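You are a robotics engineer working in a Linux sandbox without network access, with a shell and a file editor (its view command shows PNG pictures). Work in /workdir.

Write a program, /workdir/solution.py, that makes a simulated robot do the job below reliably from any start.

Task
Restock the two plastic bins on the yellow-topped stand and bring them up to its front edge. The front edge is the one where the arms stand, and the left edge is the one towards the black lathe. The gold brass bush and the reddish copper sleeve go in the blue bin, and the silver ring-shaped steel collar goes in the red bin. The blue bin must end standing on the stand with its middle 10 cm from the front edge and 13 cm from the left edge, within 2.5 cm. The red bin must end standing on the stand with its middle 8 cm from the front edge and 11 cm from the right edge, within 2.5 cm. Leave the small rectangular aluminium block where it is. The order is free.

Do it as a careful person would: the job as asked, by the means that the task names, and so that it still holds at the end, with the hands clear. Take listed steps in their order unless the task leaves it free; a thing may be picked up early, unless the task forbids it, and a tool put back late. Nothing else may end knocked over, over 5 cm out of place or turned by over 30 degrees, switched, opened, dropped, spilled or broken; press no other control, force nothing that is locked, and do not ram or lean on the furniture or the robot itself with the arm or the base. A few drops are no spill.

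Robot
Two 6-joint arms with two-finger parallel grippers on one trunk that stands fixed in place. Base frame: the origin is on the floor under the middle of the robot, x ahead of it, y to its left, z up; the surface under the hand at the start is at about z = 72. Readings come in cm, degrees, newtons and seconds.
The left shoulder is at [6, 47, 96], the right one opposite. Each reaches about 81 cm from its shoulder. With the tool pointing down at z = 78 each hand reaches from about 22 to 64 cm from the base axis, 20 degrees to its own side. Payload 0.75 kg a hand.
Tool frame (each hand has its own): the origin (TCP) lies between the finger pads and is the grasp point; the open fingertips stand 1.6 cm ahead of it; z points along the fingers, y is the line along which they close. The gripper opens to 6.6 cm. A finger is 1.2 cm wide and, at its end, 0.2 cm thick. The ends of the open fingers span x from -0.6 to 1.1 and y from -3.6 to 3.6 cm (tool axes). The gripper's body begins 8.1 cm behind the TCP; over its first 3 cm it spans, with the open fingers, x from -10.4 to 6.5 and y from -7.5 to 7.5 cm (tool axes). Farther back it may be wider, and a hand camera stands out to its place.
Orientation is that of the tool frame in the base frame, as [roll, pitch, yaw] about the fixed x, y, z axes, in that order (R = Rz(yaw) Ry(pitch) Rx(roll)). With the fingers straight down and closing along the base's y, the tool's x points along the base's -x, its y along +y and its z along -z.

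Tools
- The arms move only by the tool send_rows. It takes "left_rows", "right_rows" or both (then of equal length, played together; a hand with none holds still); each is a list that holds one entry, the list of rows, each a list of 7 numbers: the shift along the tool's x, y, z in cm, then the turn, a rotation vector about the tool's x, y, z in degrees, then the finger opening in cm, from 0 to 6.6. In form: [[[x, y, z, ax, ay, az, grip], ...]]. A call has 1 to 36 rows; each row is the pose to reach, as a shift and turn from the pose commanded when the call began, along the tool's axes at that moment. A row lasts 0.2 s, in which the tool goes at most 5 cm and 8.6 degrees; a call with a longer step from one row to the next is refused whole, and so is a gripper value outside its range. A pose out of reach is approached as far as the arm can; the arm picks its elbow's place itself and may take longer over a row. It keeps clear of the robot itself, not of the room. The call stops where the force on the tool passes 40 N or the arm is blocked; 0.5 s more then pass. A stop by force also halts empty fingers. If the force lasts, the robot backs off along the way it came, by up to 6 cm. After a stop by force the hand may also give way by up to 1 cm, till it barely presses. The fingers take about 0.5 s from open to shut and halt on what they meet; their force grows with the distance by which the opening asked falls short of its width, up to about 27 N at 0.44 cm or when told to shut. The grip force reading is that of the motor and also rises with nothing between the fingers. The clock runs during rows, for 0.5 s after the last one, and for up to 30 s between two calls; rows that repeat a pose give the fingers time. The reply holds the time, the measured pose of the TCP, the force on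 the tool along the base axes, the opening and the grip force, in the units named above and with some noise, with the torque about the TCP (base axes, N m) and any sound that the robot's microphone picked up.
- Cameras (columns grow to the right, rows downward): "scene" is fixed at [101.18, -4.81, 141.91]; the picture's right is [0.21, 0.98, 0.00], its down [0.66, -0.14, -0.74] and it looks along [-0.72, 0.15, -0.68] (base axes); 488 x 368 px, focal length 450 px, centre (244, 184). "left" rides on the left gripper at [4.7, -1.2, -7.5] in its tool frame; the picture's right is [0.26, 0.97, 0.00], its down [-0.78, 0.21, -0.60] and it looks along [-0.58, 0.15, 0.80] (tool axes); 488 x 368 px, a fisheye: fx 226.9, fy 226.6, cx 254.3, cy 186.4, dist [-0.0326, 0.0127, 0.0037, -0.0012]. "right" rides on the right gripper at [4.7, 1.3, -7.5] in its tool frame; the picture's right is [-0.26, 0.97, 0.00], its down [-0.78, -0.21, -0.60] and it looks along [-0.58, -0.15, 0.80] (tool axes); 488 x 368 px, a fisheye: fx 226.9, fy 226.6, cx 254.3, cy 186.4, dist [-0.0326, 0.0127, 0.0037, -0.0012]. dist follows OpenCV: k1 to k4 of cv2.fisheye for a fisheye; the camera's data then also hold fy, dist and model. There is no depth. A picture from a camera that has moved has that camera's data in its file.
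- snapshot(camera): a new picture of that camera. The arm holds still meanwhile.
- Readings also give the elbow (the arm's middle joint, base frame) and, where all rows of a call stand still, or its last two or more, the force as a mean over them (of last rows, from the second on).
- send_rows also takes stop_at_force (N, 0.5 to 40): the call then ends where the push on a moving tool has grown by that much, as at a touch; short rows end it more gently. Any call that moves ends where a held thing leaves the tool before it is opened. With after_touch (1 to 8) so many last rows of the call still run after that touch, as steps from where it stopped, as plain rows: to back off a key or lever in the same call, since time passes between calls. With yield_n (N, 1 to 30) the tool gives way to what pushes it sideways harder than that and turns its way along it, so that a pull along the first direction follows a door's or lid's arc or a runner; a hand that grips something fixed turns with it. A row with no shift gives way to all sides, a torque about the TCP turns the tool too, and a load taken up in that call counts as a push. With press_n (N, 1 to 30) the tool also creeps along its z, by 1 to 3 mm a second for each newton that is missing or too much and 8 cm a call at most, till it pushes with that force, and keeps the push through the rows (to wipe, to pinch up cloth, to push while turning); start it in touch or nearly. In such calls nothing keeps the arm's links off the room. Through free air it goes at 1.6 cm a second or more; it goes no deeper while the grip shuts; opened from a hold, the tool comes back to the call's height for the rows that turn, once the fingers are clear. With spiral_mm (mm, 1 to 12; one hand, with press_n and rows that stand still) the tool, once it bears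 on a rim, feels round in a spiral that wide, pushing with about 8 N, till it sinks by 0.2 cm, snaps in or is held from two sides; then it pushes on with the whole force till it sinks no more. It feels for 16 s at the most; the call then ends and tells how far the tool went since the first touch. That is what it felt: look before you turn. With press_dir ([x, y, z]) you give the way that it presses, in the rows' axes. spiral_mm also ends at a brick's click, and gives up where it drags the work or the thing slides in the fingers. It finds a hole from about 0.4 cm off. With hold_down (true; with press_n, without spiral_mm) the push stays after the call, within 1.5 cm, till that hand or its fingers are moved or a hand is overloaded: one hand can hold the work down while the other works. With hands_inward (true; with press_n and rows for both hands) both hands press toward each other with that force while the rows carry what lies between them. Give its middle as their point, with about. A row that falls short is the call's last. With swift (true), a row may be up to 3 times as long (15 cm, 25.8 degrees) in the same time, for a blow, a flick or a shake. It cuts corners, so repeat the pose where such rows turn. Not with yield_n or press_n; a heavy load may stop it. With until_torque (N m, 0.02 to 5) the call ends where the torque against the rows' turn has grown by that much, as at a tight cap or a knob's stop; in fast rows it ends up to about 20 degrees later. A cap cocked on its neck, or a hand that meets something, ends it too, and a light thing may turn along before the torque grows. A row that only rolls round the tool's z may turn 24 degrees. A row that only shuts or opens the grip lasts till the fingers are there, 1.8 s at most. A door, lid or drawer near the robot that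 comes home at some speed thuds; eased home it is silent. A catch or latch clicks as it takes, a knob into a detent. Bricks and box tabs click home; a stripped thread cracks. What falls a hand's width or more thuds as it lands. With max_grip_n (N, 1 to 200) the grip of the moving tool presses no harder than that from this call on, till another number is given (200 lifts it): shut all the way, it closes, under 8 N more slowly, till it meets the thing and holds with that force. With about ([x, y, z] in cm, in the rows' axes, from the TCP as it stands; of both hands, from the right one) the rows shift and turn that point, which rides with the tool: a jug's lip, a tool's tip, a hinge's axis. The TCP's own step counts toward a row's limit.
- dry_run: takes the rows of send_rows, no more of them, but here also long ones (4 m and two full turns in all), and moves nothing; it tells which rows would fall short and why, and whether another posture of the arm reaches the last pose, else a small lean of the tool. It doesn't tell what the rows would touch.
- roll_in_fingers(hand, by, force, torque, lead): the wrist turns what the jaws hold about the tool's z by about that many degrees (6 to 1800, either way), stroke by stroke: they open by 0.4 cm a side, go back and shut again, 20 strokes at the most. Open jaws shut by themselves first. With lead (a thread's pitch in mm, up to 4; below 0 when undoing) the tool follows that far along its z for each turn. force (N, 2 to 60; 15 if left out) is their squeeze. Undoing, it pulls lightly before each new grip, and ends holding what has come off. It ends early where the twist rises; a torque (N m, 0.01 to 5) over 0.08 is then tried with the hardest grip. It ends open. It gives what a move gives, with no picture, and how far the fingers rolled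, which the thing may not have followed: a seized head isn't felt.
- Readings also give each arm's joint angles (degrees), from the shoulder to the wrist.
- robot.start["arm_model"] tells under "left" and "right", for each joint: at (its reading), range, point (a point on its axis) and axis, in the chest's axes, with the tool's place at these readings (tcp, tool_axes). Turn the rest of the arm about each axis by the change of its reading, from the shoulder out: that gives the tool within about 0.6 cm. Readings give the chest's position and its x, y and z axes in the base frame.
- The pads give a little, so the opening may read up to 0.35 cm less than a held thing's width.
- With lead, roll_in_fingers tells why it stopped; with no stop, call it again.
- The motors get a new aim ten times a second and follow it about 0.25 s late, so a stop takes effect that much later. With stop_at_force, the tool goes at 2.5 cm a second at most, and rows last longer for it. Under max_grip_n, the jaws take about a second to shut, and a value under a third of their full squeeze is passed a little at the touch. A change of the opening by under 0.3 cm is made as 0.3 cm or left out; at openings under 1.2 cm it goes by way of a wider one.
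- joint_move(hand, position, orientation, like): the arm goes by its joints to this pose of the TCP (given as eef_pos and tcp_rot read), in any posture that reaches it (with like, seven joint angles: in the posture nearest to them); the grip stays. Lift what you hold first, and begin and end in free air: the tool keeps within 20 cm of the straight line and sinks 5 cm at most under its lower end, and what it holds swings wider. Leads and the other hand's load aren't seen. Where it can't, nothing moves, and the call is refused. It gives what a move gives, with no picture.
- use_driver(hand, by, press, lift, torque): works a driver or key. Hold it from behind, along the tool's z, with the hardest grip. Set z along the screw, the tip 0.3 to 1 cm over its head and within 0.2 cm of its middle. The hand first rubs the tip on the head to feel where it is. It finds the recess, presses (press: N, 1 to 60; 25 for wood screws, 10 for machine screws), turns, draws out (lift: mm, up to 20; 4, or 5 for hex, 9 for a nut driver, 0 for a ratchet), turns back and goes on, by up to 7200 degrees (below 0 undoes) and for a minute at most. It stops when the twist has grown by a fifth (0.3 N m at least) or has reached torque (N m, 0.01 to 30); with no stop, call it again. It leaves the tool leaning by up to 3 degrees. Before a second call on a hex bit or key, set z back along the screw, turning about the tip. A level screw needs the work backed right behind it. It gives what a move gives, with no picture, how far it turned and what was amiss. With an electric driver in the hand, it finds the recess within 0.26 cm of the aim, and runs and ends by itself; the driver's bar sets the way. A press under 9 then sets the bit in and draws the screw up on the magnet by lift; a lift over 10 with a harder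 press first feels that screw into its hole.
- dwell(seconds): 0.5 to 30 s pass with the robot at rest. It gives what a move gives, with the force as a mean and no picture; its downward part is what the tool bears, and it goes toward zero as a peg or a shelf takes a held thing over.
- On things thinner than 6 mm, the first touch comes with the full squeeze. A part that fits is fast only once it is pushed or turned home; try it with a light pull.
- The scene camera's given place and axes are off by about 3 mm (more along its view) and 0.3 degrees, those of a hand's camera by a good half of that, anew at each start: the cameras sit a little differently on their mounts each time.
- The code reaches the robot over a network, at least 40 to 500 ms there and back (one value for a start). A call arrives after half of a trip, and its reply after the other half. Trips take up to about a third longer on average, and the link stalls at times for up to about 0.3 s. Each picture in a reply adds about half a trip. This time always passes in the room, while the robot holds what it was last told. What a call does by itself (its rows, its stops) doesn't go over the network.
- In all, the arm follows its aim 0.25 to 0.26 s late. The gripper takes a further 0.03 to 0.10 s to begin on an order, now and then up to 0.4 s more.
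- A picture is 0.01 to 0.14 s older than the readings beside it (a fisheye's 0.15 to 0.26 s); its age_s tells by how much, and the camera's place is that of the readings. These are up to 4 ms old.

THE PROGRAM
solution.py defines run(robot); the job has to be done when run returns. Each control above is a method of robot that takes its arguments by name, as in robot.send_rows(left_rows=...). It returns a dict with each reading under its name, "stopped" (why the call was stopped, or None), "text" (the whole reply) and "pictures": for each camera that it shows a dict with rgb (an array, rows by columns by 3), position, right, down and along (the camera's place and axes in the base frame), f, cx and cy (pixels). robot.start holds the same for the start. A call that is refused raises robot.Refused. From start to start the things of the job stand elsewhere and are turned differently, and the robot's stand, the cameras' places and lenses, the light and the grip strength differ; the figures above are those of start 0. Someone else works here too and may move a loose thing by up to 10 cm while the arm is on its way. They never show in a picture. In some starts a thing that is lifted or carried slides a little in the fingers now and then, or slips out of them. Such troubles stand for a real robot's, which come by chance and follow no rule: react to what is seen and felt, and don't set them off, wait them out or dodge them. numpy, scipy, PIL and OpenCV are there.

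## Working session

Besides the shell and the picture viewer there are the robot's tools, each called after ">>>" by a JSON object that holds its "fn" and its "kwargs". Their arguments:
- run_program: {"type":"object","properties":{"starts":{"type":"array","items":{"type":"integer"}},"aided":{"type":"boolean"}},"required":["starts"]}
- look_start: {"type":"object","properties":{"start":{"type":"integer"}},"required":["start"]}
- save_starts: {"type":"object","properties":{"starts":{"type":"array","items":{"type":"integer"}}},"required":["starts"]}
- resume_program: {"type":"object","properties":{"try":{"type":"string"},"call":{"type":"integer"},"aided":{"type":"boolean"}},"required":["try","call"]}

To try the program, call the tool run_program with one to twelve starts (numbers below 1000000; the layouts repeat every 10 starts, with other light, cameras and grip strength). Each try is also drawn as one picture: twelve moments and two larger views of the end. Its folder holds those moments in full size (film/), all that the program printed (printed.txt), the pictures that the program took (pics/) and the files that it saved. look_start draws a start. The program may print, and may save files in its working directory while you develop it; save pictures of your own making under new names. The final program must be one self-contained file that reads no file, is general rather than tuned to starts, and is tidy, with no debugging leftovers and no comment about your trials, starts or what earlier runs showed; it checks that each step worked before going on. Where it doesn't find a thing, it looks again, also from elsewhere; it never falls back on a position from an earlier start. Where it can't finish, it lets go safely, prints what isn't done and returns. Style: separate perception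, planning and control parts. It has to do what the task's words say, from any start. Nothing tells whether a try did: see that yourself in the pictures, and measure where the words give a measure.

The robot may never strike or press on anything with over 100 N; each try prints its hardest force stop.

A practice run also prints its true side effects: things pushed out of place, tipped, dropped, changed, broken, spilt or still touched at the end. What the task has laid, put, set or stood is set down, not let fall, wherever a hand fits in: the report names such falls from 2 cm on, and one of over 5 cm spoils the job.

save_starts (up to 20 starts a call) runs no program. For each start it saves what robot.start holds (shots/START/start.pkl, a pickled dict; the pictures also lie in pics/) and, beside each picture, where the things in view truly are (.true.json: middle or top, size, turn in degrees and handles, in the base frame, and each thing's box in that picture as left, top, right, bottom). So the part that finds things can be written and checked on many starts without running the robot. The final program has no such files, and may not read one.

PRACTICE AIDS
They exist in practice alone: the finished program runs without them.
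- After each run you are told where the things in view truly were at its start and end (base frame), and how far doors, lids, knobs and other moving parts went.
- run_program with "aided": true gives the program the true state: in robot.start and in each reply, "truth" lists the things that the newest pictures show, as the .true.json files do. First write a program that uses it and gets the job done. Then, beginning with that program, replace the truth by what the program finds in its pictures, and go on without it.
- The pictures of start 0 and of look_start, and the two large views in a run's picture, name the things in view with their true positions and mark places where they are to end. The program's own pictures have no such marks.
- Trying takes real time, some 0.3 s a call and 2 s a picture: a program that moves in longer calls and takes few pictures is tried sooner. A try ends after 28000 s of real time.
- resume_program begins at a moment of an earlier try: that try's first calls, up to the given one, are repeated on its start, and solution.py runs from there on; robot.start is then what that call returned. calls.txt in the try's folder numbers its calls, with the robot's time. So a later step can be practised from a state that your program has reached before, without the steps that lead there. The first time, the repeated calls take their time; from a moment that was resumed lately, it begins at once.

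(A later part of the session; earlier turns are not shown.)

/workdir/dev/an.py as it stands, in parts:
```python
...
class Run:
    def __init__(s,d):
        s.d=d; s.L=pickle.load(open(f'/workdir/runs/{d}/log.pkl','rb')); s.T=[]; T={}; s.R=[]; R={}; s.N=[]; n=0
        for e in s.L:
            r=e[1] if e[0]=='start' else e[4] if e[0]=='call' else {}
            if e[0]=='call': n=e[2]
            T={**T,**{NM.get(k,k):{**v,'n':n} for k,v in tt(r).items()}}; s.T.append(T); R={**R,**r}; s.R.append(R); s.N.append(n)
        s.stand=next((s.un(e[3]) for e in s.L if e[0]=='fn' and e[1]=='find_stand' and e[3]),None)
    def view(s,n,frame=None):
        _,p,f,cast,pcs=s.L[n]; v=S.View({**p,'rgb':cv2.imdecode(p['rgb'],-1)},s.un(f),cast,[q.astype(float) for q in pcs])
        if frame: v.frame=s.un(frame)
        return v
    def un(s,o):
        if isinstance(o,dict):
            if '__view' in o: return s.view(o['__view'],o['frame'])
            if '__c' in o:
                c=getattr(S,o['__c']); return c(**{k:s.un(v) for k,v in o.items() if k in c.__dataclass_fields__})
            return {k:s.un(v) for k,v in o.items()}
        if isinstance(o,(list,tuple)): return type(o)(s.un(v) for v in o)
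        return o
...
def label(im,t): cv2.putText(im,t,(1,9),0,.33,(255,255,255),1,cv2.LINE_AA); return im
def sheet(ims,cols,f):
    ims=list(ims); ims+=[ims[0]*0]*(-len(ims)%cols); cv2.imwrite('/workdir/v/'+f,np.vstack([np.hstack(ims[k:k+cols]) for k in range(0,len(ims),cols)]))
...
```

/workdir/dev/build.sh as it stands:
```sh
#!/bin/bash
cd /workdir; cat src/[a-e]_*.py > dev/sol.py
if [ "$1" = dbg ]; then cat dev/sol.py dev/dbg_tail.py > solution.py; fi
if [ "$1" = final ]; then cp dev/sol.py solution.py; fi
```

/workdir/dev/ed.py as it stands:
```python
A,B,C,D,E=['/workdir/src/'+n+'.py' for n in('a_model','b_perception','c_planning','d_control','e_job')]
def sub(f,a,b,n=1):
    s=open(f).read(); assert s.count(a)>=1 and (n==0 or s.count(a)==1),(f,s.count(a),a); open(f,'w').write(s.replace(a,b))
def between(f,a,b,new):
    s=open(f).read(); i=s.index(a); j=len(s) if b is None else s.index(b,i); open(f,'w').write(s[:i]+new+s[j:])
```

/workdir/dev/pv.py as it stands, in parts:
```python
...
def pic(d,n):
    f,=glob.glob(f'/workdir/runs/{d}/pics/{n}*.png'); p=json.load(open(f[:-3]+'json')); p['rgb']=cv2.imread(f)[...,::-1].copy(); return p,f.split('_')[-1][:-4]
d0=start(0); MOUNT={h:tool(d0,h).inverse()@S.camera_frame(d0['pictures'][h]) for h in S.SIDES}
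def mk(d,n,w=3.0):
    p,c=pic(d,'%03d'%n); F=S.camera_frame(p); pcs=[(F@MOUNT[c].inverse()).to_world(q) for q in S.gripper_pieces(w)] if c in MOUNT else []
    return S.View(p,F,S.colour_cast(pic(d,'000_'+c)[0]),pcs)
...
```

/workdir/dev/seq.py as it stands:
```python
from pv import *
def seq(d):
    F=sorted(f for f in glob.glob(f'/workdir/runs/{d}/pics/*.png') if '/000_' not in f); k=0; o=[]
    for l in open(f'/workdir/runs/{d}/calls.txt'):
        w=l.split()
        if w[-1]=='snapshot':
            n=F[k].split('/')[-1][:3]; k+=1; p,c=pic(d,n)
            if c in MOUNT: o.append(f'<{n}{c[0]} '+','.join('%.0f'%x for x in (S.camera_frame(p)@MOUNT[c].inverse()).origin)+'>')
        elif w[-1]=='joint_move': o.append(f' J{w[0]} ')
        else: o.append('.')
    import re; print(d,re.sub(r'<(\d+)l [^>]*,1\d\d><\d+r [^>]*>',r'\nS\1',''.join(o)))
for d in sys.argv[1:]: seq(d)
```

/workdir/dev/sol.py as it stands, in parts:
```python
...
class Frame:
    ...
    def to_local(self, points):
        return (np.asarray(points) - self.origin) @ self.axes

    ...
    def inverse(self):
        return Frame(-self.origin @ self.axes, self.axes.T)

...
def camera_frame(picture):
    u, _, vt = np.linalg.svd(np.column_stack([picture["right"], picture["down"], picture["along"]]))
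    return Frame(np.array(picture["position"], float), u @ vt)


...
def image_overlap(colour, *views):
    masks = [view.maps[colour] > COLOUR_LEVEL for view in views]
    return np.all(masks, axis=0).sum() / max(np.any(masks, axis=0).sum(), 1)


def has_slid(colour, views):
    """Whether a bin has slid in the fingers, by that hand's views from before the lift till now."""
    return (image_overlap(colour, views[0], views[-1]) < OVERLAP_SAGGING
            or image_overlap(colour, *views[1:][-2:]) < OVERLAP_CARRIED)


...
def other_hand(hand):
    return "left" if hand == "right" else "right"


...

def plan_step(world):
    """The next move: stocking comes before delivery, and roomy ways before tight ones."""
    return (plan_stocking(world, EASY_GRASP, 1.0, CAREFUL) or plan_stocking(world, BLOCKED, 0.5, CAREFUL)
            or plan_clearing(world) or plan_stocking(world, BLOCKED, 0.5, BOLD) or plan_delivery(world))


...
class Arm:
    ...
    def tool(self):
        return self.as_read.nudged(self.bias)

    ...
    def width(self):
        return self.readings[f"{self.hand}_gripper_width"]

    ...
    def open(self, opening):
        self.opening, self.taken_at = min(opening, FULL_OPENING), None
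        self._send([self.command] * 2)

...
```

```bash
cd /workdir/dev; export OMP_NUM_THREADS=1 OPENBLAS_NUM_THREADS=1; python seq.py 018_start248514 018_start215281 018_start271847 | sed -E 's/ -?[0-9]+,-?[0-9]+,[0-9]+>/>/g' | cut -c1-200
```

```text
018_start248514  J1 . J3 ...
S010. J11 ...<019l>.<022l>.<024l>...<031l>.........
S045. J39 ...<055r>..<059r>.<062r>.<064r>.<066r>.......
S077. J67 ...<086r>.<089r>.<091r>...<098r>.........
S111. J95 ...<120r>..<124r>.<127r>.<129r>.<131r>.......
S141. J123 ...<150r>..<154r>.<157r>.<159r>.<161r>.......
S171. J151 ...<180r>..<184r>.<187r>.<189r>.<191r>.......
S201. J179 ...<210r>..<214r>.<217r>.<219r>.<221r>.......
S231. J207 ...<238l>.<241l>.<243l>...<248l>.........
S260. J235 ...<268l>..<272l>.<275l>.<277l>.<279l>.<281l>.<283l>.......
S293. J267 ...<301l>..<305l>.<308l>.<310l>.<312l>.<314l>.<316l>.<318l>.<320l>.<322l>.<324l>.<326l>.<328l>.<330l>.<333l>.<335l>...<340l>....
S346. J319 ...<354l>..<358l>.<361l>.<363l>.<365l>...<370l>....
S376..<381l>..<385r>.
018_start215281  J1 . J3 ...
S010. J11 ...<019l>.<022l>.<024l>...<031l>.........
S044. J39 ...<053l>.<056l>.<058l>...<065l>.........
S078. J67 ...<086l>.<089l>.<091l>...<097l>.........
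S110. J95 ...<119l>..<123l>.<126l>.<128l>.<130l>.<132l>.....
S140. J123 ...<149l>..<153l>.<156l>.<158l>.<160l>.<162l>.<164l>.<166l>.......
S176. J157 ...<185l>..<189l>.<192l>.<194l>.<196l>.<198l>.<200l>.<202l>.<204l>.<206l>.<209l>.<211l>.<213l>.<215l>.<217l>...<222l>....
S228. J207 ...<236l>..<240l>.<243l>.<245l>.<247l>...<252l>....
S258..<263l>..<267r>.
018_start271847  J1 . J3 ...
S010. J11 ...<019l>.<022l>.<024l>...<031l>.........
S044. J39 ...<053r>.<056r>.<058r>...<065r>.........
S078. J67 ...<088r>..<092r>.<095r>.<097r>.<099r>.<101r>......
S111. J96 ...<120r>..<124r>.<127r>.<129r>.<131r>.<133r>.<135r>...<141r>....
S148. J130 ...<156l>.<159l>.<161l>...<167l>.........
S179. J158 ...<188l>..<192l>.<195l>.<197l>.<199l>.<201l>.<203l>.<205l>...<210l>....
S216. J194 ...<225l>..<229l>.<232l>.<234l>.<236l>.<238l>.<240l>.<242l>.<244l>.<246l>.<248l>.<250l>.<252l>.<255l>.<257l>.<259l>.<261l>.<263l>.<265l>.<267l>.<269l>.<271l>...<276l>.<278l>.<280l>...<285l>
S291..<296l>..<300r>.
```

```bash
cd /workdir/dev; export OMP_NUM_THREADS=1 OPENBLAS_NUM_THREADS=1; cat > /tmp/q.py <<'E'
import sys; sys.path.insert(0,'/workdir/dev')
from pv import *
ims=[]
for d,G in (('018_start248514',[(62,64,66),(127,129,131),(157,159,161),(187,189,191),(217,219,221),(275,277,279,281,283)]),('018_start215281',[(126,128,130,132),(156,158,160,162,164,166)]),('018_start271847',[(95,97,99,101)])):
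    for g in G:
        V=[mk(d,n,.4) for n in g]
        print(d,g,*['%.0f/%.0f'%(100*S.image_overlap('blue',V[0],V[k]),100*S.image_overlap('blue',V[k-1],V[k])) for k in range(1,len(V))])
        if g[0] in(62,157,275,156):
            a,b=V[-2:]; m=np.dstack([a.maps['blue']>.5,b.maps['blue']>.5,b.maps['blue']>.5]).astype(np.uint8)*255
            ims+=[label(cv2.resize(x,None,fx=.6,fy=.6,interpolation=cv2.INTER_AREA),d[9:]+' '+str(g[-1])) for x in [np.clip(v.rgb[...,::-1],0,255).astype(np.uint8) for v in (a,b)]+[m]]
sheet(ims,3,'q.png')
E
python /tmp/q.py
```

```text
018_start248514 (62, 64, 66) 91/91 91/91
018_start248514 (127, 129, 131) 89/89 89/91
018_start248514 (157, 159, 161) 90/90 89/92
018_start248514 (187, 189, 191) 88/88 89/90
018_start248514 (217, 219, 221) 89/89 86/90
018_start248514 (275, 277, 279, 281, 283) 96/96 95/98 95/98 87/90
018_start215281 (126, 128, 130, 132) 98/98 97/99 86/88
018_start215281 (156, 158, 160, 162, 164, 166) 97/97 97/99 97/99 95/97 88/90
018_start271847 (95, 97, 99, 101) 98/98 98/99 89/90
```

View /workdir/v/q.png

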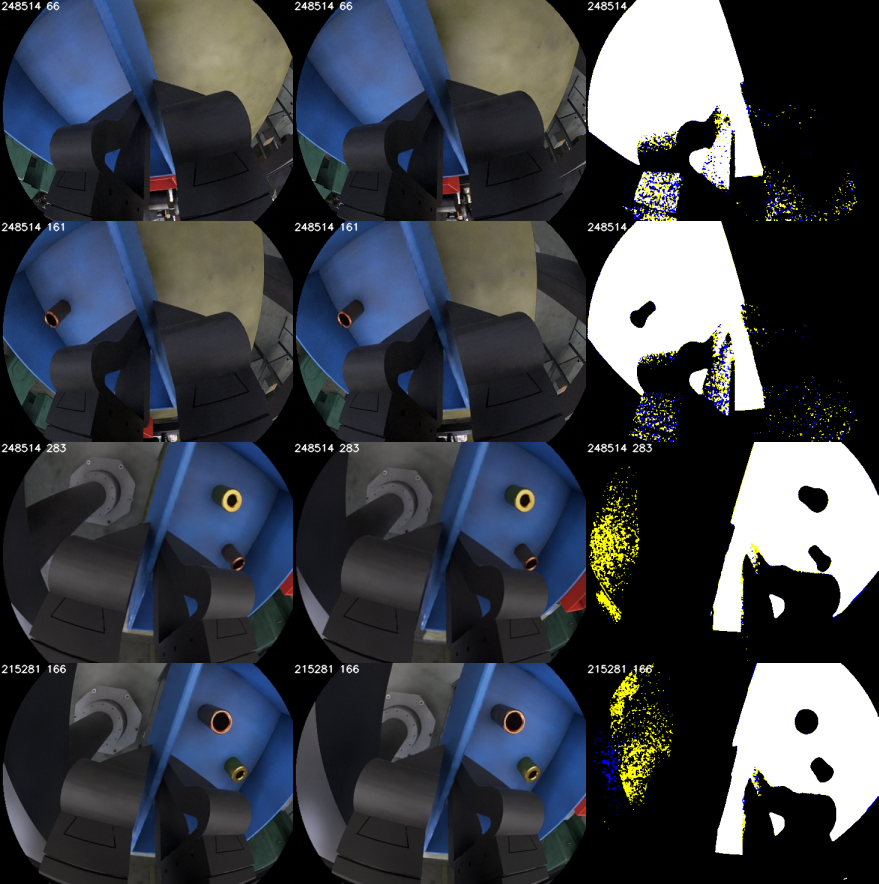

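```bash
cd /workdir/dev; export OMP_NUM_THREADS=1 OPENBLAS_NUM_THREADS=1; python - <<'E'
from ed import *
between(B,'def image_overlap(','def has_slid(','''def image_overlap(colour, *views):
    """From 0 to 1: how far the solid areas of a colour coincide; the grain of dark surfaces is left out."""
    masks = [ndimage.binary_opening(view.maps[colour] * view.open > 0.95, iterations=3) for view in views]
    return np.all(masks, axis=0).sum() / max(np.any(masks, axis=0).sum(), 1)


''')
E
./build.sh; cat > slide3.py <<'E'
from pv import *
from multiprocessing import Pool
import os,re
cv2.setNumThreads(1)
def summ(V,c,tag):
    a=[S.image_overlap(c,V[0],v) for v in V[1:]]; b=[S.image_overlap(c,u,v) for u,v in zip(V[1:],V[2:])] or [1]
    return f'{c[0]}{100*min(a):.0f}/{100*min(b):.0f}'+tag
def one(d):
    o=[]
    if os.path.exists(f'/workdir/runs/{d}/log.pkl'):
        r=Run(d); st=None; V=[]
        for i,e in enumerate(r.L):
            if e[0]=='fn' and e[1]=='plan_step':
                if len(V)>1: o.append(summ(V,st.colour,'[%.1f]'%m if m>.8 else ''))
                st=r.un(e[3]); V=[]; m=0
            if isinstance(st,S.BinMove) and e[0]=='view' and e[1].get('model')=='fisheye' and .1<r.R[i][st.grasp.hand+'_gripper_width']<1:
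                if d>'016' and V and r.L[i+1][0]!='iou': st=replace(st,grasp=replace(st.grasp,hand=S.other_hand(st.grasp.hand))); continue
                V.append(r.view(i)); rel=tool(r.R[i],st.grasp.hand).to_local(np.array(r.T[i][st.colour]['centre']))
                if len(V)==1: rel0=rel
                m=max(m,np.linalg.norm(rel-rel0))
    else:
        F=[f.split('/')[-1] for f in sorted(glob.glob(f'/workdir/runs/{d}/pics/*.png'))]; V=[]
        for f,g in zip(F[3:],F[2:]):
            p,c=pic(d,f[:3]); z=(S.camera_frame(p)@MOUNT[c].inverse()).origin[2] if c in MOUNT else 0
            if 76<z<81 and (V or 'scene' in g): V.append(mk(d,int(f[:3]),.4))
            else:
                if len(V)>1: o.append(summ(V,max(S.BIN_SIZES,key=lambda c:V[0].maps[c].round().sum()),''))
                V=[]
    return d+' '+' '.join(o)
with Pool(2) as p:
    for l in p.map(one,[d.split('/')[-1] for a in sys.argv[1:] for d in sorted(glob.glob('/workdir/runs/'+a))],1): print(l)
E
python slide3.py 010_start37 013_start1100 013_start5544 '01[678]*'
```

```text
010_start37 b90/100[1.6] b97/100[1.5] b91/100 r94/100
013_start1100 b99/100 b99/100 r88/100[1.7]
013_start5544 b99/100 r97/100 r82/100[2.6] r98/100 r87/94[0.9] b97/100 b99/100 r98/100
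016_start1100 b99/99 b96/99 r90/96
016_start20310 b99/100 b93/99 r89/95
016_start37 b97/99 b93/98 r83/86[1.6] r87/95 b97/100
016_start5544 b99/100 b99/99 r97/98 r96/98 b95/100 r84/95[0.9] b98/100
016_start64754 b99/100 b99/100 b97/99 r90/97 b98/100
016_start718 r91/92[0.9] b90/98[0.9] r92/100
017_start1100 b99/99 b99/99 b97/99 b95/97 r91/96 b97/99
017_start130 b98/98 b98/99 r90/96 b96/99
017_start20310 b100/100 b94/96 r90/97
017_start27 b99/100 b92/97[0.9] b97/98 r87/94 b91/98[0.8]
017_start36 r87/89[1.6] r90/95 b94/98 r97/97
017_start363 r79/88 b89/93 r97/99
017_start37 b98/100 b91/95 r92/98 b93/97
017_start39 b98/100 b94/98[0.9] r91/97[0.9]
017_start596 r88/100[1.6] r93/94 r90/96 b95/98 r96/97
017_start8877 b98/100 b96/99 r88/94
018_start204170 b100/100 b95/99 r93/97 b98/100
018_start215281 b90/92 b96/100 r94/98 b98/100
018_start226392 b94/97 r92/98 b95/100
018_start237403 r90/97 b96/99 r98/99
018_start248514 b99/100 b97/100 b98/100 b98/100 b97/100 b96/99 r92/97 b97/100
018_start259625 r93/98 b96/98 r97/99
018_start260736 r85/90 r89/97 b97/100 r86/85
018_start271847 b93/94 b97/98 b93/96 r88/93 r97/99
018_start282958 r86/95 r93/97 b94/100 b95/99 r93/96
018_start293069 b98/99 b96/99 r91/96 r95/98
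```

```bash
cd /workdir/dev; export OMP_NUM_THREADS=1 OPENBLAS_NUM_THREADS=1; python - <<'E'
s=open('slide3.py').read()
s=s[:s.index('def summ')]+'''def summ(V,c,tag): return (c,tag,[np.clip(v.rgb,0,255).astype(np.uint8) for v in V],V[0].open>.5)
'''+s[s.index('def one'):s.index('with Pool')].replace("return d+' '+' '.join(o)","return [(d,)+x for x in o]")+'''
with Pool(2) as p: R=sum(p.map(one,[d.split('/')[-1] for a in sys.argv[1:] for d in sorted(glob.glob('/workdir/runs/'+a))],1),[])
pickle.dump(R,open('/tmp/carries.pkl','wb'))
'''
open('slide4.py','w').write(s)
E
python slide4.py 010_start37 013_start1100 013_start5544 014_start20310 '01[678]*'; cat > slide5.py <<'E'
import pickle,cv2,numpy as np
from scipy import ndimage
R=pickle.load(open('/tmp/carries.pkl','rb'))
def cmap(im,c):
    r,g,b=cv2.split(cv2.GaussianBlur(im.astype(np.float32),(0,0),.7))
    return np.clip((b-np.maximum(r,g))/(b+20)/.22 if c=='blue' else (r-np.maximum(g,b)-np.abs(g-b))/(r+20)/.5,0,1)
iou=lambda a,b:100*(a&b).sum()/max((a|b).sum(),1)
for th,useopen in ((.7,0),(.7,1),(.8,0)):
    out={}
    for d,c,tag,ims,op in R:
        M=[(cv2.GaussianBlur(cmap(i,c),(0,0),2.5)>th)&(op|(not useopen)) for i in ims]
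        a=min(iou(M[0],m) for m in M[1:]); b=min([iou(u,v) for u,v in zip(M[1:],M[2:])] or [100])
        out.setdefault((c,'slid' if tag and float(tag[1:-1])>1.1 else 'unk' if d[:3] in('018','014') else 'no'),[]).append((a,b,d[9:]))
    print(th,useopen)
    for k,v in sorted(out.items()):
        if k[1]=='slid': print('  ',k,*['%.0f/%.0f'%x[:2] for x in v])
        else: print('  ',k,len(v),*['%.0f/%.0f(%s)'%x for x in sorted(v)[:4]],'|',*['%.0f/%.0f(%s)'%x for x in sorted(v,key=lambda x:x[1])[:4]])
E
python slide5.py
```

```text
0.7 0
   ('blue', 'no') 46 88/93(363) 89/96(27) 89/98(5544) 89/95(37) | 88/93(363) 90/95(37) 89/95(37) 92/95(20310)
   ('blue', 'slid') 86/100 90/100
   ('blue', 'unk') 25 85/87(215281) 88/93(271847) 90/90(271847) 91/95(226392) | 85/87(215281) 90/90(271847) 88/93(271847) 91/95(226392)
   ('red', 'no') 28 88/96(5544) 88/97(5544) 89/93(27) 91/96(363) | 92/93(596) 89/93(27) 91/95(8877) 91/96(363)
   ('red', 'slid') 85/100 82/100 82/86 84/86 81/100
   ('red', 'unk') 18 86/86(260736) 92/98(237403) 93/97(259625) 93/98(293069) | 86/86(260736) 94/97(282958) 93/97(259625) 94/98(260736)
0.7 1
   ('blue', 'no') 46 89/93(363) 90/100(37) 91/98(718) 92/98(27) | 89/93(363) 92/95(37) 94/96(20310) 94/97(37)
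   ('blue', 'slid') 90/100 97/100
   ('blue', 'unk') 25 90/91(215281) 93/96(271847) 93/94(271847) 93/97(226392) | 90/91(215281) 93/94(271847) 93/96(271847) 93/97(226392)
   ('red', 'no') 28 90/97(5544) 91/98(5544) 92/95(27) 93/97(363) | 92/95(27) 95/96(596) 93/97(8877) 90/97(5544)
   ('red', 'slid') 89/100 86/100 87/90 88/90 89/100
   ('red', 'unk') 18 89/89(260736) 95/99(260736) 95/99(237403) 96/99(248514) | 89/89(260736) 96/98(282958) 95/99(260736) 96/99(293069)
0.8 0
   ('blue', 'no') 46 87/92(363) 88/96(27) 88/95(37) 89/96(27) | 87/92(363) 88/95(37) 90/95(37) 92/95(20310)
   ('blue', 'slid') 86/100 91/100
   ('blue', 'unk') 25 85/87(215281) 89/90(271847) 89/94(271847) 90/95(226392) | 85/87(215281) 89/90(271847) 89/94(271847) 90/95(226392)
   ('red', 'no') 28 88/96(5544) 88/97(5544) 88/93(27) 90/95(363) | 88/93(27) 92/93(596) 93/94(718) 91/95(8877)
   ('red', 'slid') 85/100 82/100 82/86 84/85 81/100
   ('red', 'unk') 18 86/86(260736) 92/98(237403) 93/97(260736) 93/98(293069) | 86/86(260736) 93/95(282958) 94/96(282958) 93/97(260736)
```

```bash
cd /workdir/dev; python - <<'E'
s=open('slide5.py').read(); exec(s[:s.index('for th,')])
W=[]
for d,c,tag,ims,op in R:
    if c!='blue': continue
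    M=[(cv2.GaussianBlur(cmap(i,c),(0,0),2.5)>.7) for i in ims]
    if len(M)>2: W.append(min(((iou(M[k],M[k+1]),d,k,ims[k],ims[k+1],M[k],M[k+1]) for k in range(1,len(M)-1)),key=lambda x:x[0]))
W.sort(key=lambda x:x[0]); rows=[]
for s_,d,k,a,b,A,B in W[:5]:
    print(round(s_),d,k)
    rows.append(np.vstack([cv2.resize(x,None,fx=.55,fy=.55,interpolation=cv2.INTER_AREA) for x in (a[...,::-1],b[...,::-1],np.dstack([A,B,B]).astype(np.uint8)*255)]))
cv2.imwrite('/workdir/v/q.png',np.hstack(rows))
E
```

```text
87 018_start215281 2
90 018_start271847 2
93 017_start363 1
93 018_start271847 2
95 017_start37 1
```

View /workdir/v/q.png

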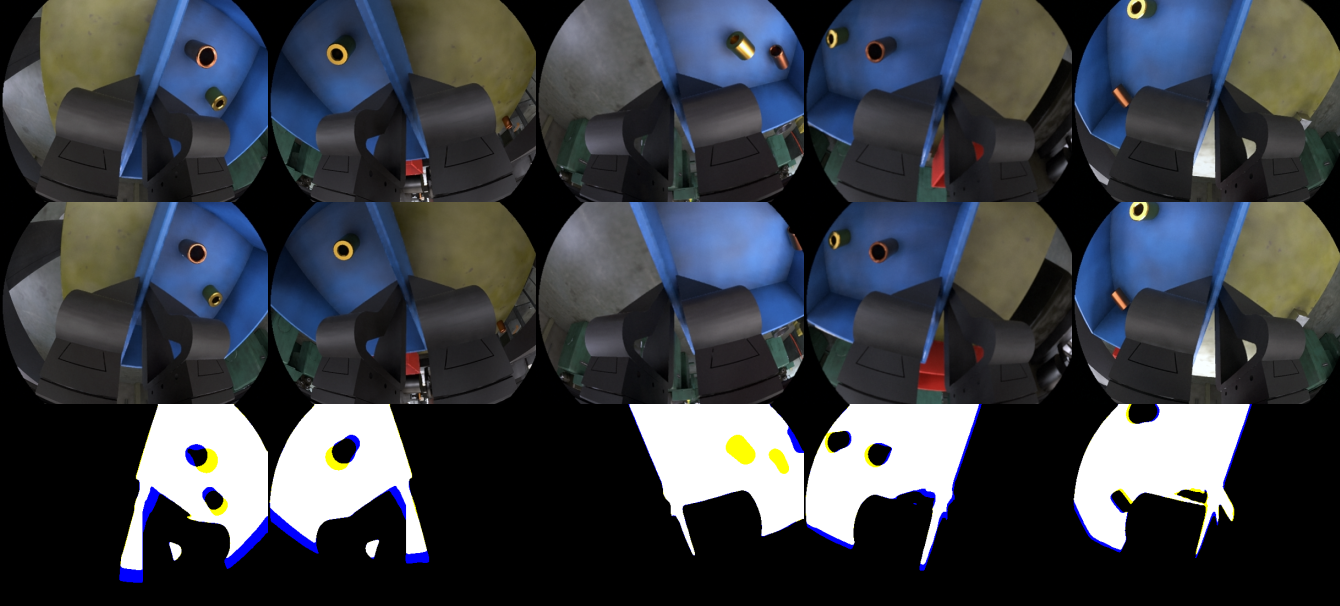

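```bash
cd /workdir/dev; python - <<'E'
s=open('slide5.py').read(); exec(s[:s.index('for th,')])
W=[]
for d,c,tag,ims,op in R:
    if d<'017': continue
    M=[(cv2.GaussianBlur(cmap(i,c),(0,0),2.5)>.7) for i in ims[:2]]
    W.append((round(iou(*M)),c[0],d[9:],tag,int(M[0].sum()/1000)))
print(len(W),sorted(W)[:10]); print(sorted(w[-1] for w in W)[:8])
E
```

```text
83 [(81, 'r', '596', '[1.6]', 45), (93, 'b', '226392', '', 55), (93, 'b', '27', '[0.8]', 49), (94, 'b', '282958', '', 57), (94, 'b', '37', '', 52), (94, 'b', '37', '', 53), (95, 'b', '130', '', 52), (95, 'b', '226392', '', 46), (95, 'b', '259625', '', 34), (95, 'b', '363', '', 50)]
[34, 41, 41, 43, 44, 44, 45, 45]
```

```bash
cd /workdir/dev; export OMP_NUM_THREADS=1 OPENBLAS_NUM_THREADS=1; python - <<'E'
from ed import *
sub(B,"masks = [ndimage.binary_opening(view.maps[colour] * view.open > 0.95, iterations=3) for view in views]","masks = [cv2.GaussianBlur(view.maps[colour], (0, 0), 2.5) > 0.7 for view in views]")
E
./build.sh final; python slide3.py 018_start248514 018_start215281 018_start260736; cd ..; python -c "import solution; print('import ok')"; awk 'length>112' solution.py; grep -n -i -E "truth|pickle|debug|trial|start [0-9]|savez|imwrite|LOG" solution.py; rm -rf __pycache__; cp solution.py dev/final_v4.py; diff dev/final_v2.py solution.py | grep '^>' | head -50
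```

```text
018_start248514 b98/99 b97/99 b97/99 b97/99 b96/99 b95/99 r94/99 b95/99
018_start215281 b85/87 b95/99 r96/99 b96/99
018_start260736 r94/98 r98/99 b96/99 r86/86
import ok
> OVERLAP_SAGGING = 0.85                      # of a held bin's image with that before it was lifted
> OVERLAP_CARRIED = 0.92                      # and with the last one on its way
> def image_overlap(colour, *views):
>     """From 0 to 1: how far the solid areas of a colour coincide; the grain of dark surfaces is left out."""
>     masks = [cv2.GaussianBlur(view.maps[colour], (0, 0), 2.5) > 0.7 for view in views]
>     return np.all(masks, axis=0).sum() / max(np.any(masks, axis=0).sum(), 1)
> 
> 
> def has_slid(colour, views):
>     """Whether a bin has slid in the fingers, by that hand's views from before the lift till now."""
>     return (image_overlap(colour, views[0], views[-1]) < OVERLAP_SAGGING
>             or image_overlap(colour, *views[1:][-2:]) < OVERLAP_CARRIED)
> 
> 
> STRIDE = 1.5                                # between the waypoints of a carried bin
> def room_around(box, things):
>     rim = box.outline(box.foot + 100 * UP, 0.5)[0]
>     return min(min(thing.gap(rim).min(), box.gap(thing.foot)) for thing in things)
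> 
> 
> def plan_stages(world, box, path):
>     """A bin's places along a path, in stages that are each about as long as the bin has room at its start."""
>     things = obstacles(world, "platform", box.name, *world.parts_in(box.name))
>     stages, room_left, room = [], 0.0, room_around(box, things)
>     for start, end in zip([box.foot, *path], path):
>         for foot in np.linspace(start, end, int(np.linalg.norm(end - start) / STRIDE) + 2)[1:]:
>             if not stages or room_left <= 0 < room:
>                 stages.append([])
>                 room_left = room
>             stages[-1].append(replace(box, foot=foot))
>             room_left, room = room_left - STRIDE, room_around(stages[-1][-1], things)
>     return stages
> 
> 
>         """Looks whether the bins stand about where they are thought to; returns the hand's view."""
>         view = self.look("scene", arm.hand)[arm.hand]
>         return view
>     def watch_hold(self, arm, colour, views):
>         """Adds a view from the hand to the earlier ones and checks that its bin sits as before."""
>         views.append(self.eyes.look(arm.hand)[arm.hand])
>         if has_slid(colour, views):
>             raise Setback(f"the {colour} bin has slid in the fingers")
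> 
>     def carry_bin(self, arm, step, path, first_view):
>         """Lifts the held bin, takes it along the path with an eye on the hold, and sets it down."""
>         box, views = self.world.bins[step.colour], [first_view]
>         hold = replace(arm.pose, point=arm.tool.origin).at_height(step.grasp.pose.point[2])
>         lifted = hold.shifted(step.lift * UP)
>         arm.lift(lifted)
>         self.watch_hold(arm, step.colour, views)
```

>>> {"fn": "run_program", "kwargs": {"starts": [304180,315291,326302,337413,348524,359635,360746,371857,382968,393079], "aided": false}}

```text
start 304180: the program ran to its end; ended at 393 s after 290 calls; force stops 0; side effects: none; picture: runs/019_start304180/film.png
truly, at the start (base frame, cm): brass bush middle [42.9, 9.8, 73.2], turned -102.0 degrees; tray top [47.4, -6.5, 72.4], turned 0.0 degrees; copper sleeve middle [35.5, 22.0, 73.6], turned 169.0 degrees; steel collar middle [30.6, -10.9, 72.9], turned 76.0 degrees; tray top [50.0, 24.2, 72.4], turned 0.0 degrees; parts bin middle [47.4, -6.5, 76.0], turned 0.0 degrees; yellow stand top top [40.0, 5.0, 72.0], turned -90.0 degrees; parts bin middle [50.0, 24.2, 75.5], turned 0.0 degrees; aluminium block middle [56.0, 11.8, 73.0], turned -90.0 degrees
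truly, at the end (base frame, cm): brass bush middle [31.4, 15.9, 73.6], turned -98.0 degrees; tray top [30.4, 17.2, 72.4], turned 0.0 degrees; copper sleeve middle [29.4, 22.2, 74.0], turned 127.0 degrees; steel collar middle [29.0, -8.7, 73.3], turned 136.0 degrees; tray top [28.2, -8.8, 72.4], turned 0.0 degrees; parts bin middle [30.4, 17.2, 76.0], turned 0.0 degrees; yellow stand top top [40.0, 5.0, 72.0], turned -90.0 degrees; parts bin middle [28.2, -8.8, 75.5], turned 0.0 degrees
Both bins are stocked and stand at the front edge.

start 315291: the program ran to its end; ended at 434 s after 323 calls; force stops 0; side effects: none; picture: runs/019_start315291/film.png
truly, at the start (base frame, cm): brass bush middle [36.9, 21.1, 73.2], turned 155.0 degrees; tray top [50.5, 2.1, 72.4], turned 0.0 degrees; copper sleeve middle [30.2, 25.0, 73.6], turned -59.0 degrees; steel collar middle [42.7, 15.9, 72.9], turned 105.0 degrees; tray top [55.7, 28.8, 72.4], turned 0.0 degrees; parts bin middle [50.5, 2.1, 76.0], turned 0.0 degrees; yellow stand top top [45.0, 10.0, 72.0], turned -90.0 degrees; parts bin middle [55.7, 28.8, 75.5], turned 0.0 degrees; aluminium block middle [61.0, 16.2, 73.0], turned -90.0 degrees
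truly, at the end (base frame, cm): brass bush middle [32.3, 26.1, 73.6], turned 55.0 degrees; tray top [35.2, 22.0, 72.4], turned -1.0 degrees; copper sleeve middle [29.0, 18.3, 73.5], turned -177.0 degrees; steel collar middle [32.2, -3.7, 73.3], turned 177.0 degrees; tray top [32.6, -4.0, 72.4], turned 0.0 degrees; parts bin middle [35.2, 22.0, 76.0], turned -1.0 degrees; yellow stand top top [45.0, 10.0, 72.0], turned -90.0 degrees; parts bin middle [32.6, -4.0, 75.5], turned 0.0 degrees
Looking again: the left arm was stopped: stopped in row 9 (left hand): the held thing left the tool; the commanded pose is now the measured one
Looking again: the left arm was stopped: stopped in row 9 (left hand): the held thing left the tool; the commanded pose is now the measured one
Looking again: the red bin has slid in the fingers
Looking again: the red bin has slid in the fingers
Both bins are stocked and stand at the front edge.

start 326302: the program ran to its end; ended at 327 s after 243 calls; force stops 0; side effects: none; picture: runs/019_start326302/film.png
truly, at the start (base frame, cm): brass bush middle [27.5, -1.6, 73.2], turned -146.0 degrees; tray top [56.4, -11.1, 72.4], turned 0.0 degrees; copper sleeve middle [36.4, 3.2, 73.6], turned -113.0 degrees; steel collar middle [43.6, -7.5, 72.9], turned 119.0 degrees; tray top [54.6, 15.0, 72.4], turned 0.0 degrees; parts bin middle [56.4, -11.1, 76.0], turned 0.0 degrees; yellow stand top top [45.0, 5.0, 72.0], turned -90.0 degrees; parts bin middle [54.6, 15.0, 75.5], turned 0.0 degrees
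truly, at the end (base frame, cm): brass bush middle [32.2, 13.5, 73.6], turned 168.0 degrees; tray top [35.3, 16.9, 72.4], turned 1.0 degrees; copper sleeve middle [39.1, 14.9, 74.0], turned -152.0 degrees; steel collar middle [34.6, -8.8, 73.3], turned 165.0 degrees; tray top [32.7, -8.9, 72.4], turned 1.0 degrees; parts bin middle [35.3, 16.9, 76.0], turned 1.0 degrees; yellow stand top top [45.0, 5.0, 72.0], turned -90.0 degrees; parts bin middle [32.7, -8.9, 75.5], turned 1.0 degrees
Looking again: the copper sleeve isn't where it was seen
Both bins are stocked and stand at the front edge.

start 337413: the program ran to its end; ended at 316 s after 224 calls; force stops 0; side effects: none; picture: runs/019_start337413/film.png
truly, at the start (base frame, cm): brass bush middle [30.0, -5.7, 73.2], turned -92.0 degrees; tray top [48.9, -15.8, 72.4], turned 0.0 degrees; copper sleeve middle [39.0, 5.0, 73.6], turned 5.0 degrees; steel collar middle [38.6, -1.9, 72.9], turned 137.0 degrees; tray top [52.3, 16.4, 72.4], turned 0.0 degrees; parts bin middle [48.9, -15.8, 76.0], turned 0.0 degrees; yellow stand top top [45.0, 0.0, 72.0], turned -90.0 degrees; parts bin middle [52.3, 16.4, 75.5], turned 0.0 degrees; aluminium block middle [58.0, 1.5, 73.0], turned -90.0 degrees
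truly, at the end (base frame, cm): brass bush middle [34.8, 9.8, 73.6], turned -107.0 degrees; tray top [34.7, 11.8, 72.4], turned 0.0 degrees; copper sleeve middle [36.8, 15.5, 74.0], turned -9.0 degrees; steel collar middle [33.8, -13.7, 73.3], turned -163.0 degrees; tray top [33.2, -13.9, 72.4], turned 1.0 degrees; parts bin middle [34.7, 11.8, 76.0], turned 0.0 degrees; yellow stand top top [45.0, 0.0, 72.0], turned -90.0 degrees; parts bin middle [33.2, -13.9, 75.5], turned 1.0 degrees
Both bins are stocked and stand at the front edge.

start 348524: the program ran to its end; ended at 465 s after 307 calls; force stops 0; side effects: none; picture: runs/019_start348524/film.png
truly, at the start (base frame, cm): brass bush middle [39.2, 27.2, 73.2], turned -110.0 degrees; tray top [62.2, -9.9, 72.4], turned 0.0 degrees; copper sleeve middle [42.4, 5.5, 73.6], turned -138.0 degrees; steel collar middle [39.7, -8.0, 72.9], turned -133.0 degrees; tray top [62.1, 20.6, 72.4], turned 0.0 degrees; parts bin middle [62.2, -9.9, 76.0], turned 0.0 degrees; yellow stand top top [50.0, 5.0, 72.0], turned -90.0 degrees; parts bin middle [62.1, 20.6, 75.5], turned 0.0 degrees; aluminium block middle [62.3, 6.5, 73.0], turned -90.0 degrees
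truly, at the end (base frame, cm): brass bush middle [40.5, 19.6, 73.6], turned -147.0 degrees; tray top [40.2, 16.9, 72.4], turned -1.0 degrees; copper sleeve middle [42.9, 14.8, 74.0], turned -167.0 degrees; steel collar middle [39.3, -7.9, 73.3], turned -74.0 degrees; tray top [38.0, -9.2, 72.4], turned 0.0 degrees; parts bin middle [40.2, 16.9, 76.0], turned -1.0 degrees; yellow stand top top [50.0, 5.0, 72.0], turned -90.0 degrees; parts bin middle [38.0, -9.2, 75.5], turned 0.0 degrees
Looking again: the right arm was stopped: stopped in row 6 (right hand): the held thing left the tool; the commanded pose is now the measured one
Both bins are stocked and stand at the front edge.

start 359635: the program ran to its end; ended at 309 s after 224 calls; force stops 0; side effects: none; picture: runs/019_start359635/film.png
truly, at the start (base frame, cm): brass bush middle [37.8, 5.9, 73.2], turned 27.0 degrees; tray top [57.4, -12.8, 72.4], turned 0.0 degrees; copper sleeve middle [31.9, -4.2, 73.6], turned -80.0 degrees; steel collar middle [39.2, -12.9, 72.9], turned 148.0 degrees; tray top [62.4, 20.3, 72.4], turned 0.0 degrees; parts bin middle [57.4, -12.8, 76.0], turned 0.0 degrees; yellow stand top top [50.0, 5.0, 72.0], turned -90.0 degrees; parts bin middle [62.4, 20.3, 75.5], turned 0.0 degrees
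truly, at the end (base frame, cm): brass bush middle [42.7, 15.0, 73.6], turned -11.0 degrees; tray top [39.9, 17.1, 72.4], turned 1.0 degrees; copper sleeve middle [36.5, 13.9, 74.0], turned -138.0 degrees; steel collar middle [38.2, -8.1, 73.3], turned -151.0 degrees; tray top [38.2, -9.0, 72.4], turned 0.0 degrees; parts bin middle [39.9, 17.1, 76.0], turned 1.0 degrees; yellow stand top top [50.0, 5.0, 72.0], turned -90.0 degrees; parts bin middle [38.2, -9.0, 75.5], turned 0.0 degrees
Both bins are stocked and stand at the front edge.

start 360746: the program ran to its end; ended at 387 s after 276 calls; force stops 0; side effects: none; picture: runs/019_start360746/film.png
truly, at the start (base frame, cm): brass bush middle [36.4, 4.1, 73.2], turned -125.0 degrees; tray top [58.9, -14.5, 72.4], turned 0.0 degrees; copper sleeve middle [43.9, 7.9, 73.6], turned -29.0 degrees; steel collar middle [30.9, -11.8, 72.9], turned 64.0 degrees; tray top [57.9, 12.5, 72.4], turned 0.0 degrees; parts bin middle [58.9, -14.5, 76.0], turned 0.0 degrees; yellow stand top top [45.0, -5.0, 72.0], turned -90.0 degrees; parts bin middle [57.9, 12.5, 75.5], turned 0.0 degrees; aluminium block middle [61.0, -0.6, 73.0], turned -90.0 degrees
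truly, at the end (base frame, cm): brass bush middle [37.6, 5.0, 73.6], turned -164.0 degrees; tray top [34.8, 6.9, 72.4], turned -1.0 degrees; copper sleeve middle [32.6, 9.9, 74.0], turned -126.0 degrees; steel collar middle [33.4, -17.6, 73.3], turned 137.0 degrees; tray top [33.6, -18.7, 72.4], turned 0.0 degrees; parts bin middle [34.8, 6.9, 76.0], turned -1.0 degrees; yellow stand top top [45.0, -5.0, 72.0], turned -90.0 degrees; parts bin middle [33.6, -18.7, 75.5], turned 0.0 degrees
Looking again: the right arm was stopped: stopped in row 11 (right hand): the held thing left the tool; the commanded pose is now the measured one
Both bins are stocked and stand at the front edge.

start 371857: the program ran to its end; ended at 1118 s after 675 calls; force stops 0; side effects: fit sleeve on the floor; picture: runs/019_start371857/film.png
truly, at the start (base frame, cm): brass bush middle [27.5, 3.6, 73.2], turned 10.0 degrees; tray top [53.9, -2.9, 72.4], turned 0.0 degrees; copper sleeve middle [22.9, 18.4, 73.6], turned 143.0 degrees; steel collar middle [35.5, 3.1, 72.9], turned 140.0 degrees; tray top [55.4, 22.6, 72.4], turned 0.0 degrees; parts bin middle [53.9, -2.9, 76.0], turned 0.0 degrees; yellow stand top top [40.0, 5.0, 72.0], turned -90.0 degrees; parts bin middle [55.4, 22.6, 75.5], turned 0.0 degrees; aluminium block middle [56.0, 10.9, 73.0], turned -90.0 degrees
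truly, at the end (base frame, cm): brass bush middle [28.5, 12.7, 73.6], turned 14.0 degrees; tray top [29.9, 17.0, 72.4], turned 0.0 degrees; steel collar middle [27.2, -8.7, 73.3], turned -161.0 degrees; tray top [27.7, -9.0, 72.4], turned -1.0 degrees; parts bin middle [29.9, 17.0, 76.0], turned 0.0 degrees; yellow stand top top [40.0, 5.0, 72.0], turned -90.0 degrees; parts bin middle [27.7, -9.0, 75.5], turned -1.0 degrees
Looking again: the left arm was stopped: stopped in row 10 (left hand): the held thing left the tool; the commanded pose is now the measured one
Looking again: the copper sleeve isn't in the blue bin
Looking again: the copper sleeve isn't in the blue bin
Looking again: the copper sleeve isn't in the blue bin
Looking again: the copper sleeve isn't in the blue bin
Looking again: the copper sleeve isn't in the blue bin
Looking again: the copper sleeve isn't in the blue bin
Looking again: the copper sleeve isn't in the blue bin
Looking again: the copper sleeve isn't in the blue bin
Looking again: the copper sleeve isn't in the blue bin
Looking again: the copper sleeve isn't in the blue bin
Not done: the copper sleeve isn't in the blue bin.

start 382968: the program ran to its end; ended at 369 s after 254 calls; force stops 0; side effects: none; picture: runs/019_start382968/film.png
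truly, at the start (base frame, cm): brass bush middle [34.7, 11.6, 73.2], turned -144.0 degrees; tray top [54.0, -3.6, 72.4], turned 0.0 degrees; copper sleeve middle [39.3, 7.1, 73.6], turned -163.0 degrees; steel collar middle [41.1, 13.2, 72.9], turned 27.0 degrees; tray top [57.0, 25.4, 72.4], turned 0.0 degrees; parts bin middle [54.0, -3.6, 76.0], turned 0.0 degrees; yellow stand top top [45.0, 10.0, 72.0], turned -90.0 degrees; parts bin middle [57.0, 25.4, 75.5], turned 0.0 degrees; aluminium block middle [57.5, 11.5, 73.0], turned -90.0 degrees
truly, at the end (base frame, cm): brass bush middle [33.4, 23.3, 73.6], turned -112.0 degrees; tray top [35.6, 22.0, 72.4], turned -1.0 degrees; copper sleeve middle [38.7, 17.8, 74.0], turned 137.0 degrees; steel collar middle [33.3, -3.9, 73.3], turned 27.0 degrees; tray top [33.3, -4.0, 72.4], turned 0.0 degrees; parts bin middle [35.6, 22.0, 76.0], turned -1.0 degrees; yellow stand top top [45.0, 10.0, 72.0], turned -90.0 degrees; parts bin middle [33.3, -4.0, 75.5], turned 0.0 degrees
Looking again: the steel collar isn't where it was seen
Both bins are stocked and stand at the front edge.

start 393079: the program ran to its end; ended at 365 s after 260 calls; force stops 0; side effects: none; picture: runs/019_start393079/film.png
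truly, at the start (base frame, cm): brass bush middle [27.8, 27.5, 73.2], turned -135.0 degrees; tray top [47.7, -11.6, 72.4], turned 0.0 degrees; copper sleeve middle [28.8, 11.3, 73.6], turned 177.0 degrees; steel collar middle [23.1, 3.0, 72.9], turned -100.0 degrees; tray top [50.2, 20.9, 72.4], turned 0.0 degrees; parts bin middle [47.7, -11.6, 76.0], turned 0.0 degrees; yellow stand top top [40.0, 5.0, 72.0], turned -90.0 degrees; parts bin middle [50.2, 20.9, 75.5], turned 0.0 degrees; aluminium block middle [56.0, 9.0, 73.0], turned -90.0 degrees
truly, at the end (base frame, cm): brass bush middle [28.1, 20.3, 73.6], turned -90.0 degrees; tray top [30.3, 16.9, 72.4], turned 0.0 degrees; copper sleeve middle [33.4, 18.9, 74.0], turned 126.0 degrees; steel collar middle [26.7, -9.3, 73.3], turned -103.0 degrees; tray top [27.4, -9.5, 72.4], turned 0.0 degrees; parts bin middle [30.3, 16.9, 76.0], turned 0.0 degrees; yellow stand top top [40.0, 5.0, 72.0], turned -90.0 degrees; parts bin middle [27.4, -9.5, 75.5], turned 0.0 degrees
Both bins are stocked and stand at the front edge.
```

```bash
cd /workdir; cmp solution.py runs/019_start371857/solution.py && cmp solution.py dev/final_v4.py && echo "solution.py is the file that ran"; cd dev; export OMP_NUM_THREADS=1 OPENBLAS_NUM_THREADS=1; python seq.py 019_start371857 | head -7 | cut -c1-260
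```

```text
solution.py is the file that ran
019_start371857  J1 . J3 ...
S010. J11 ...<019l 35,3,83>.<022l 36,3,78>.<025l 36,3,74>...<031l 56,23,85>.........
S045. J39 ...<055r 46,-3,83>..<059r 46,-3,78>.<062r 46,-3,78>.<064r 46,-3,78>.<066r 45,-4,79>.<069r 44,-6,79>.<071r 40,-6,79>.<073r 35,-6,79>.<076r 34,-2,79>.<078r 34,-0,79>...<084r 34,-0,78>....
S091. J79 ...<100r 27,4,83>.<103r 27,4,77>.<105r 27,4,74>...<111r 41,-4,84>.........
S124. J107 ...<132l 23,18,83>.<135l 23,18,78>.<137l 24,18,74>.... J121 ..
S148..
S153..
```

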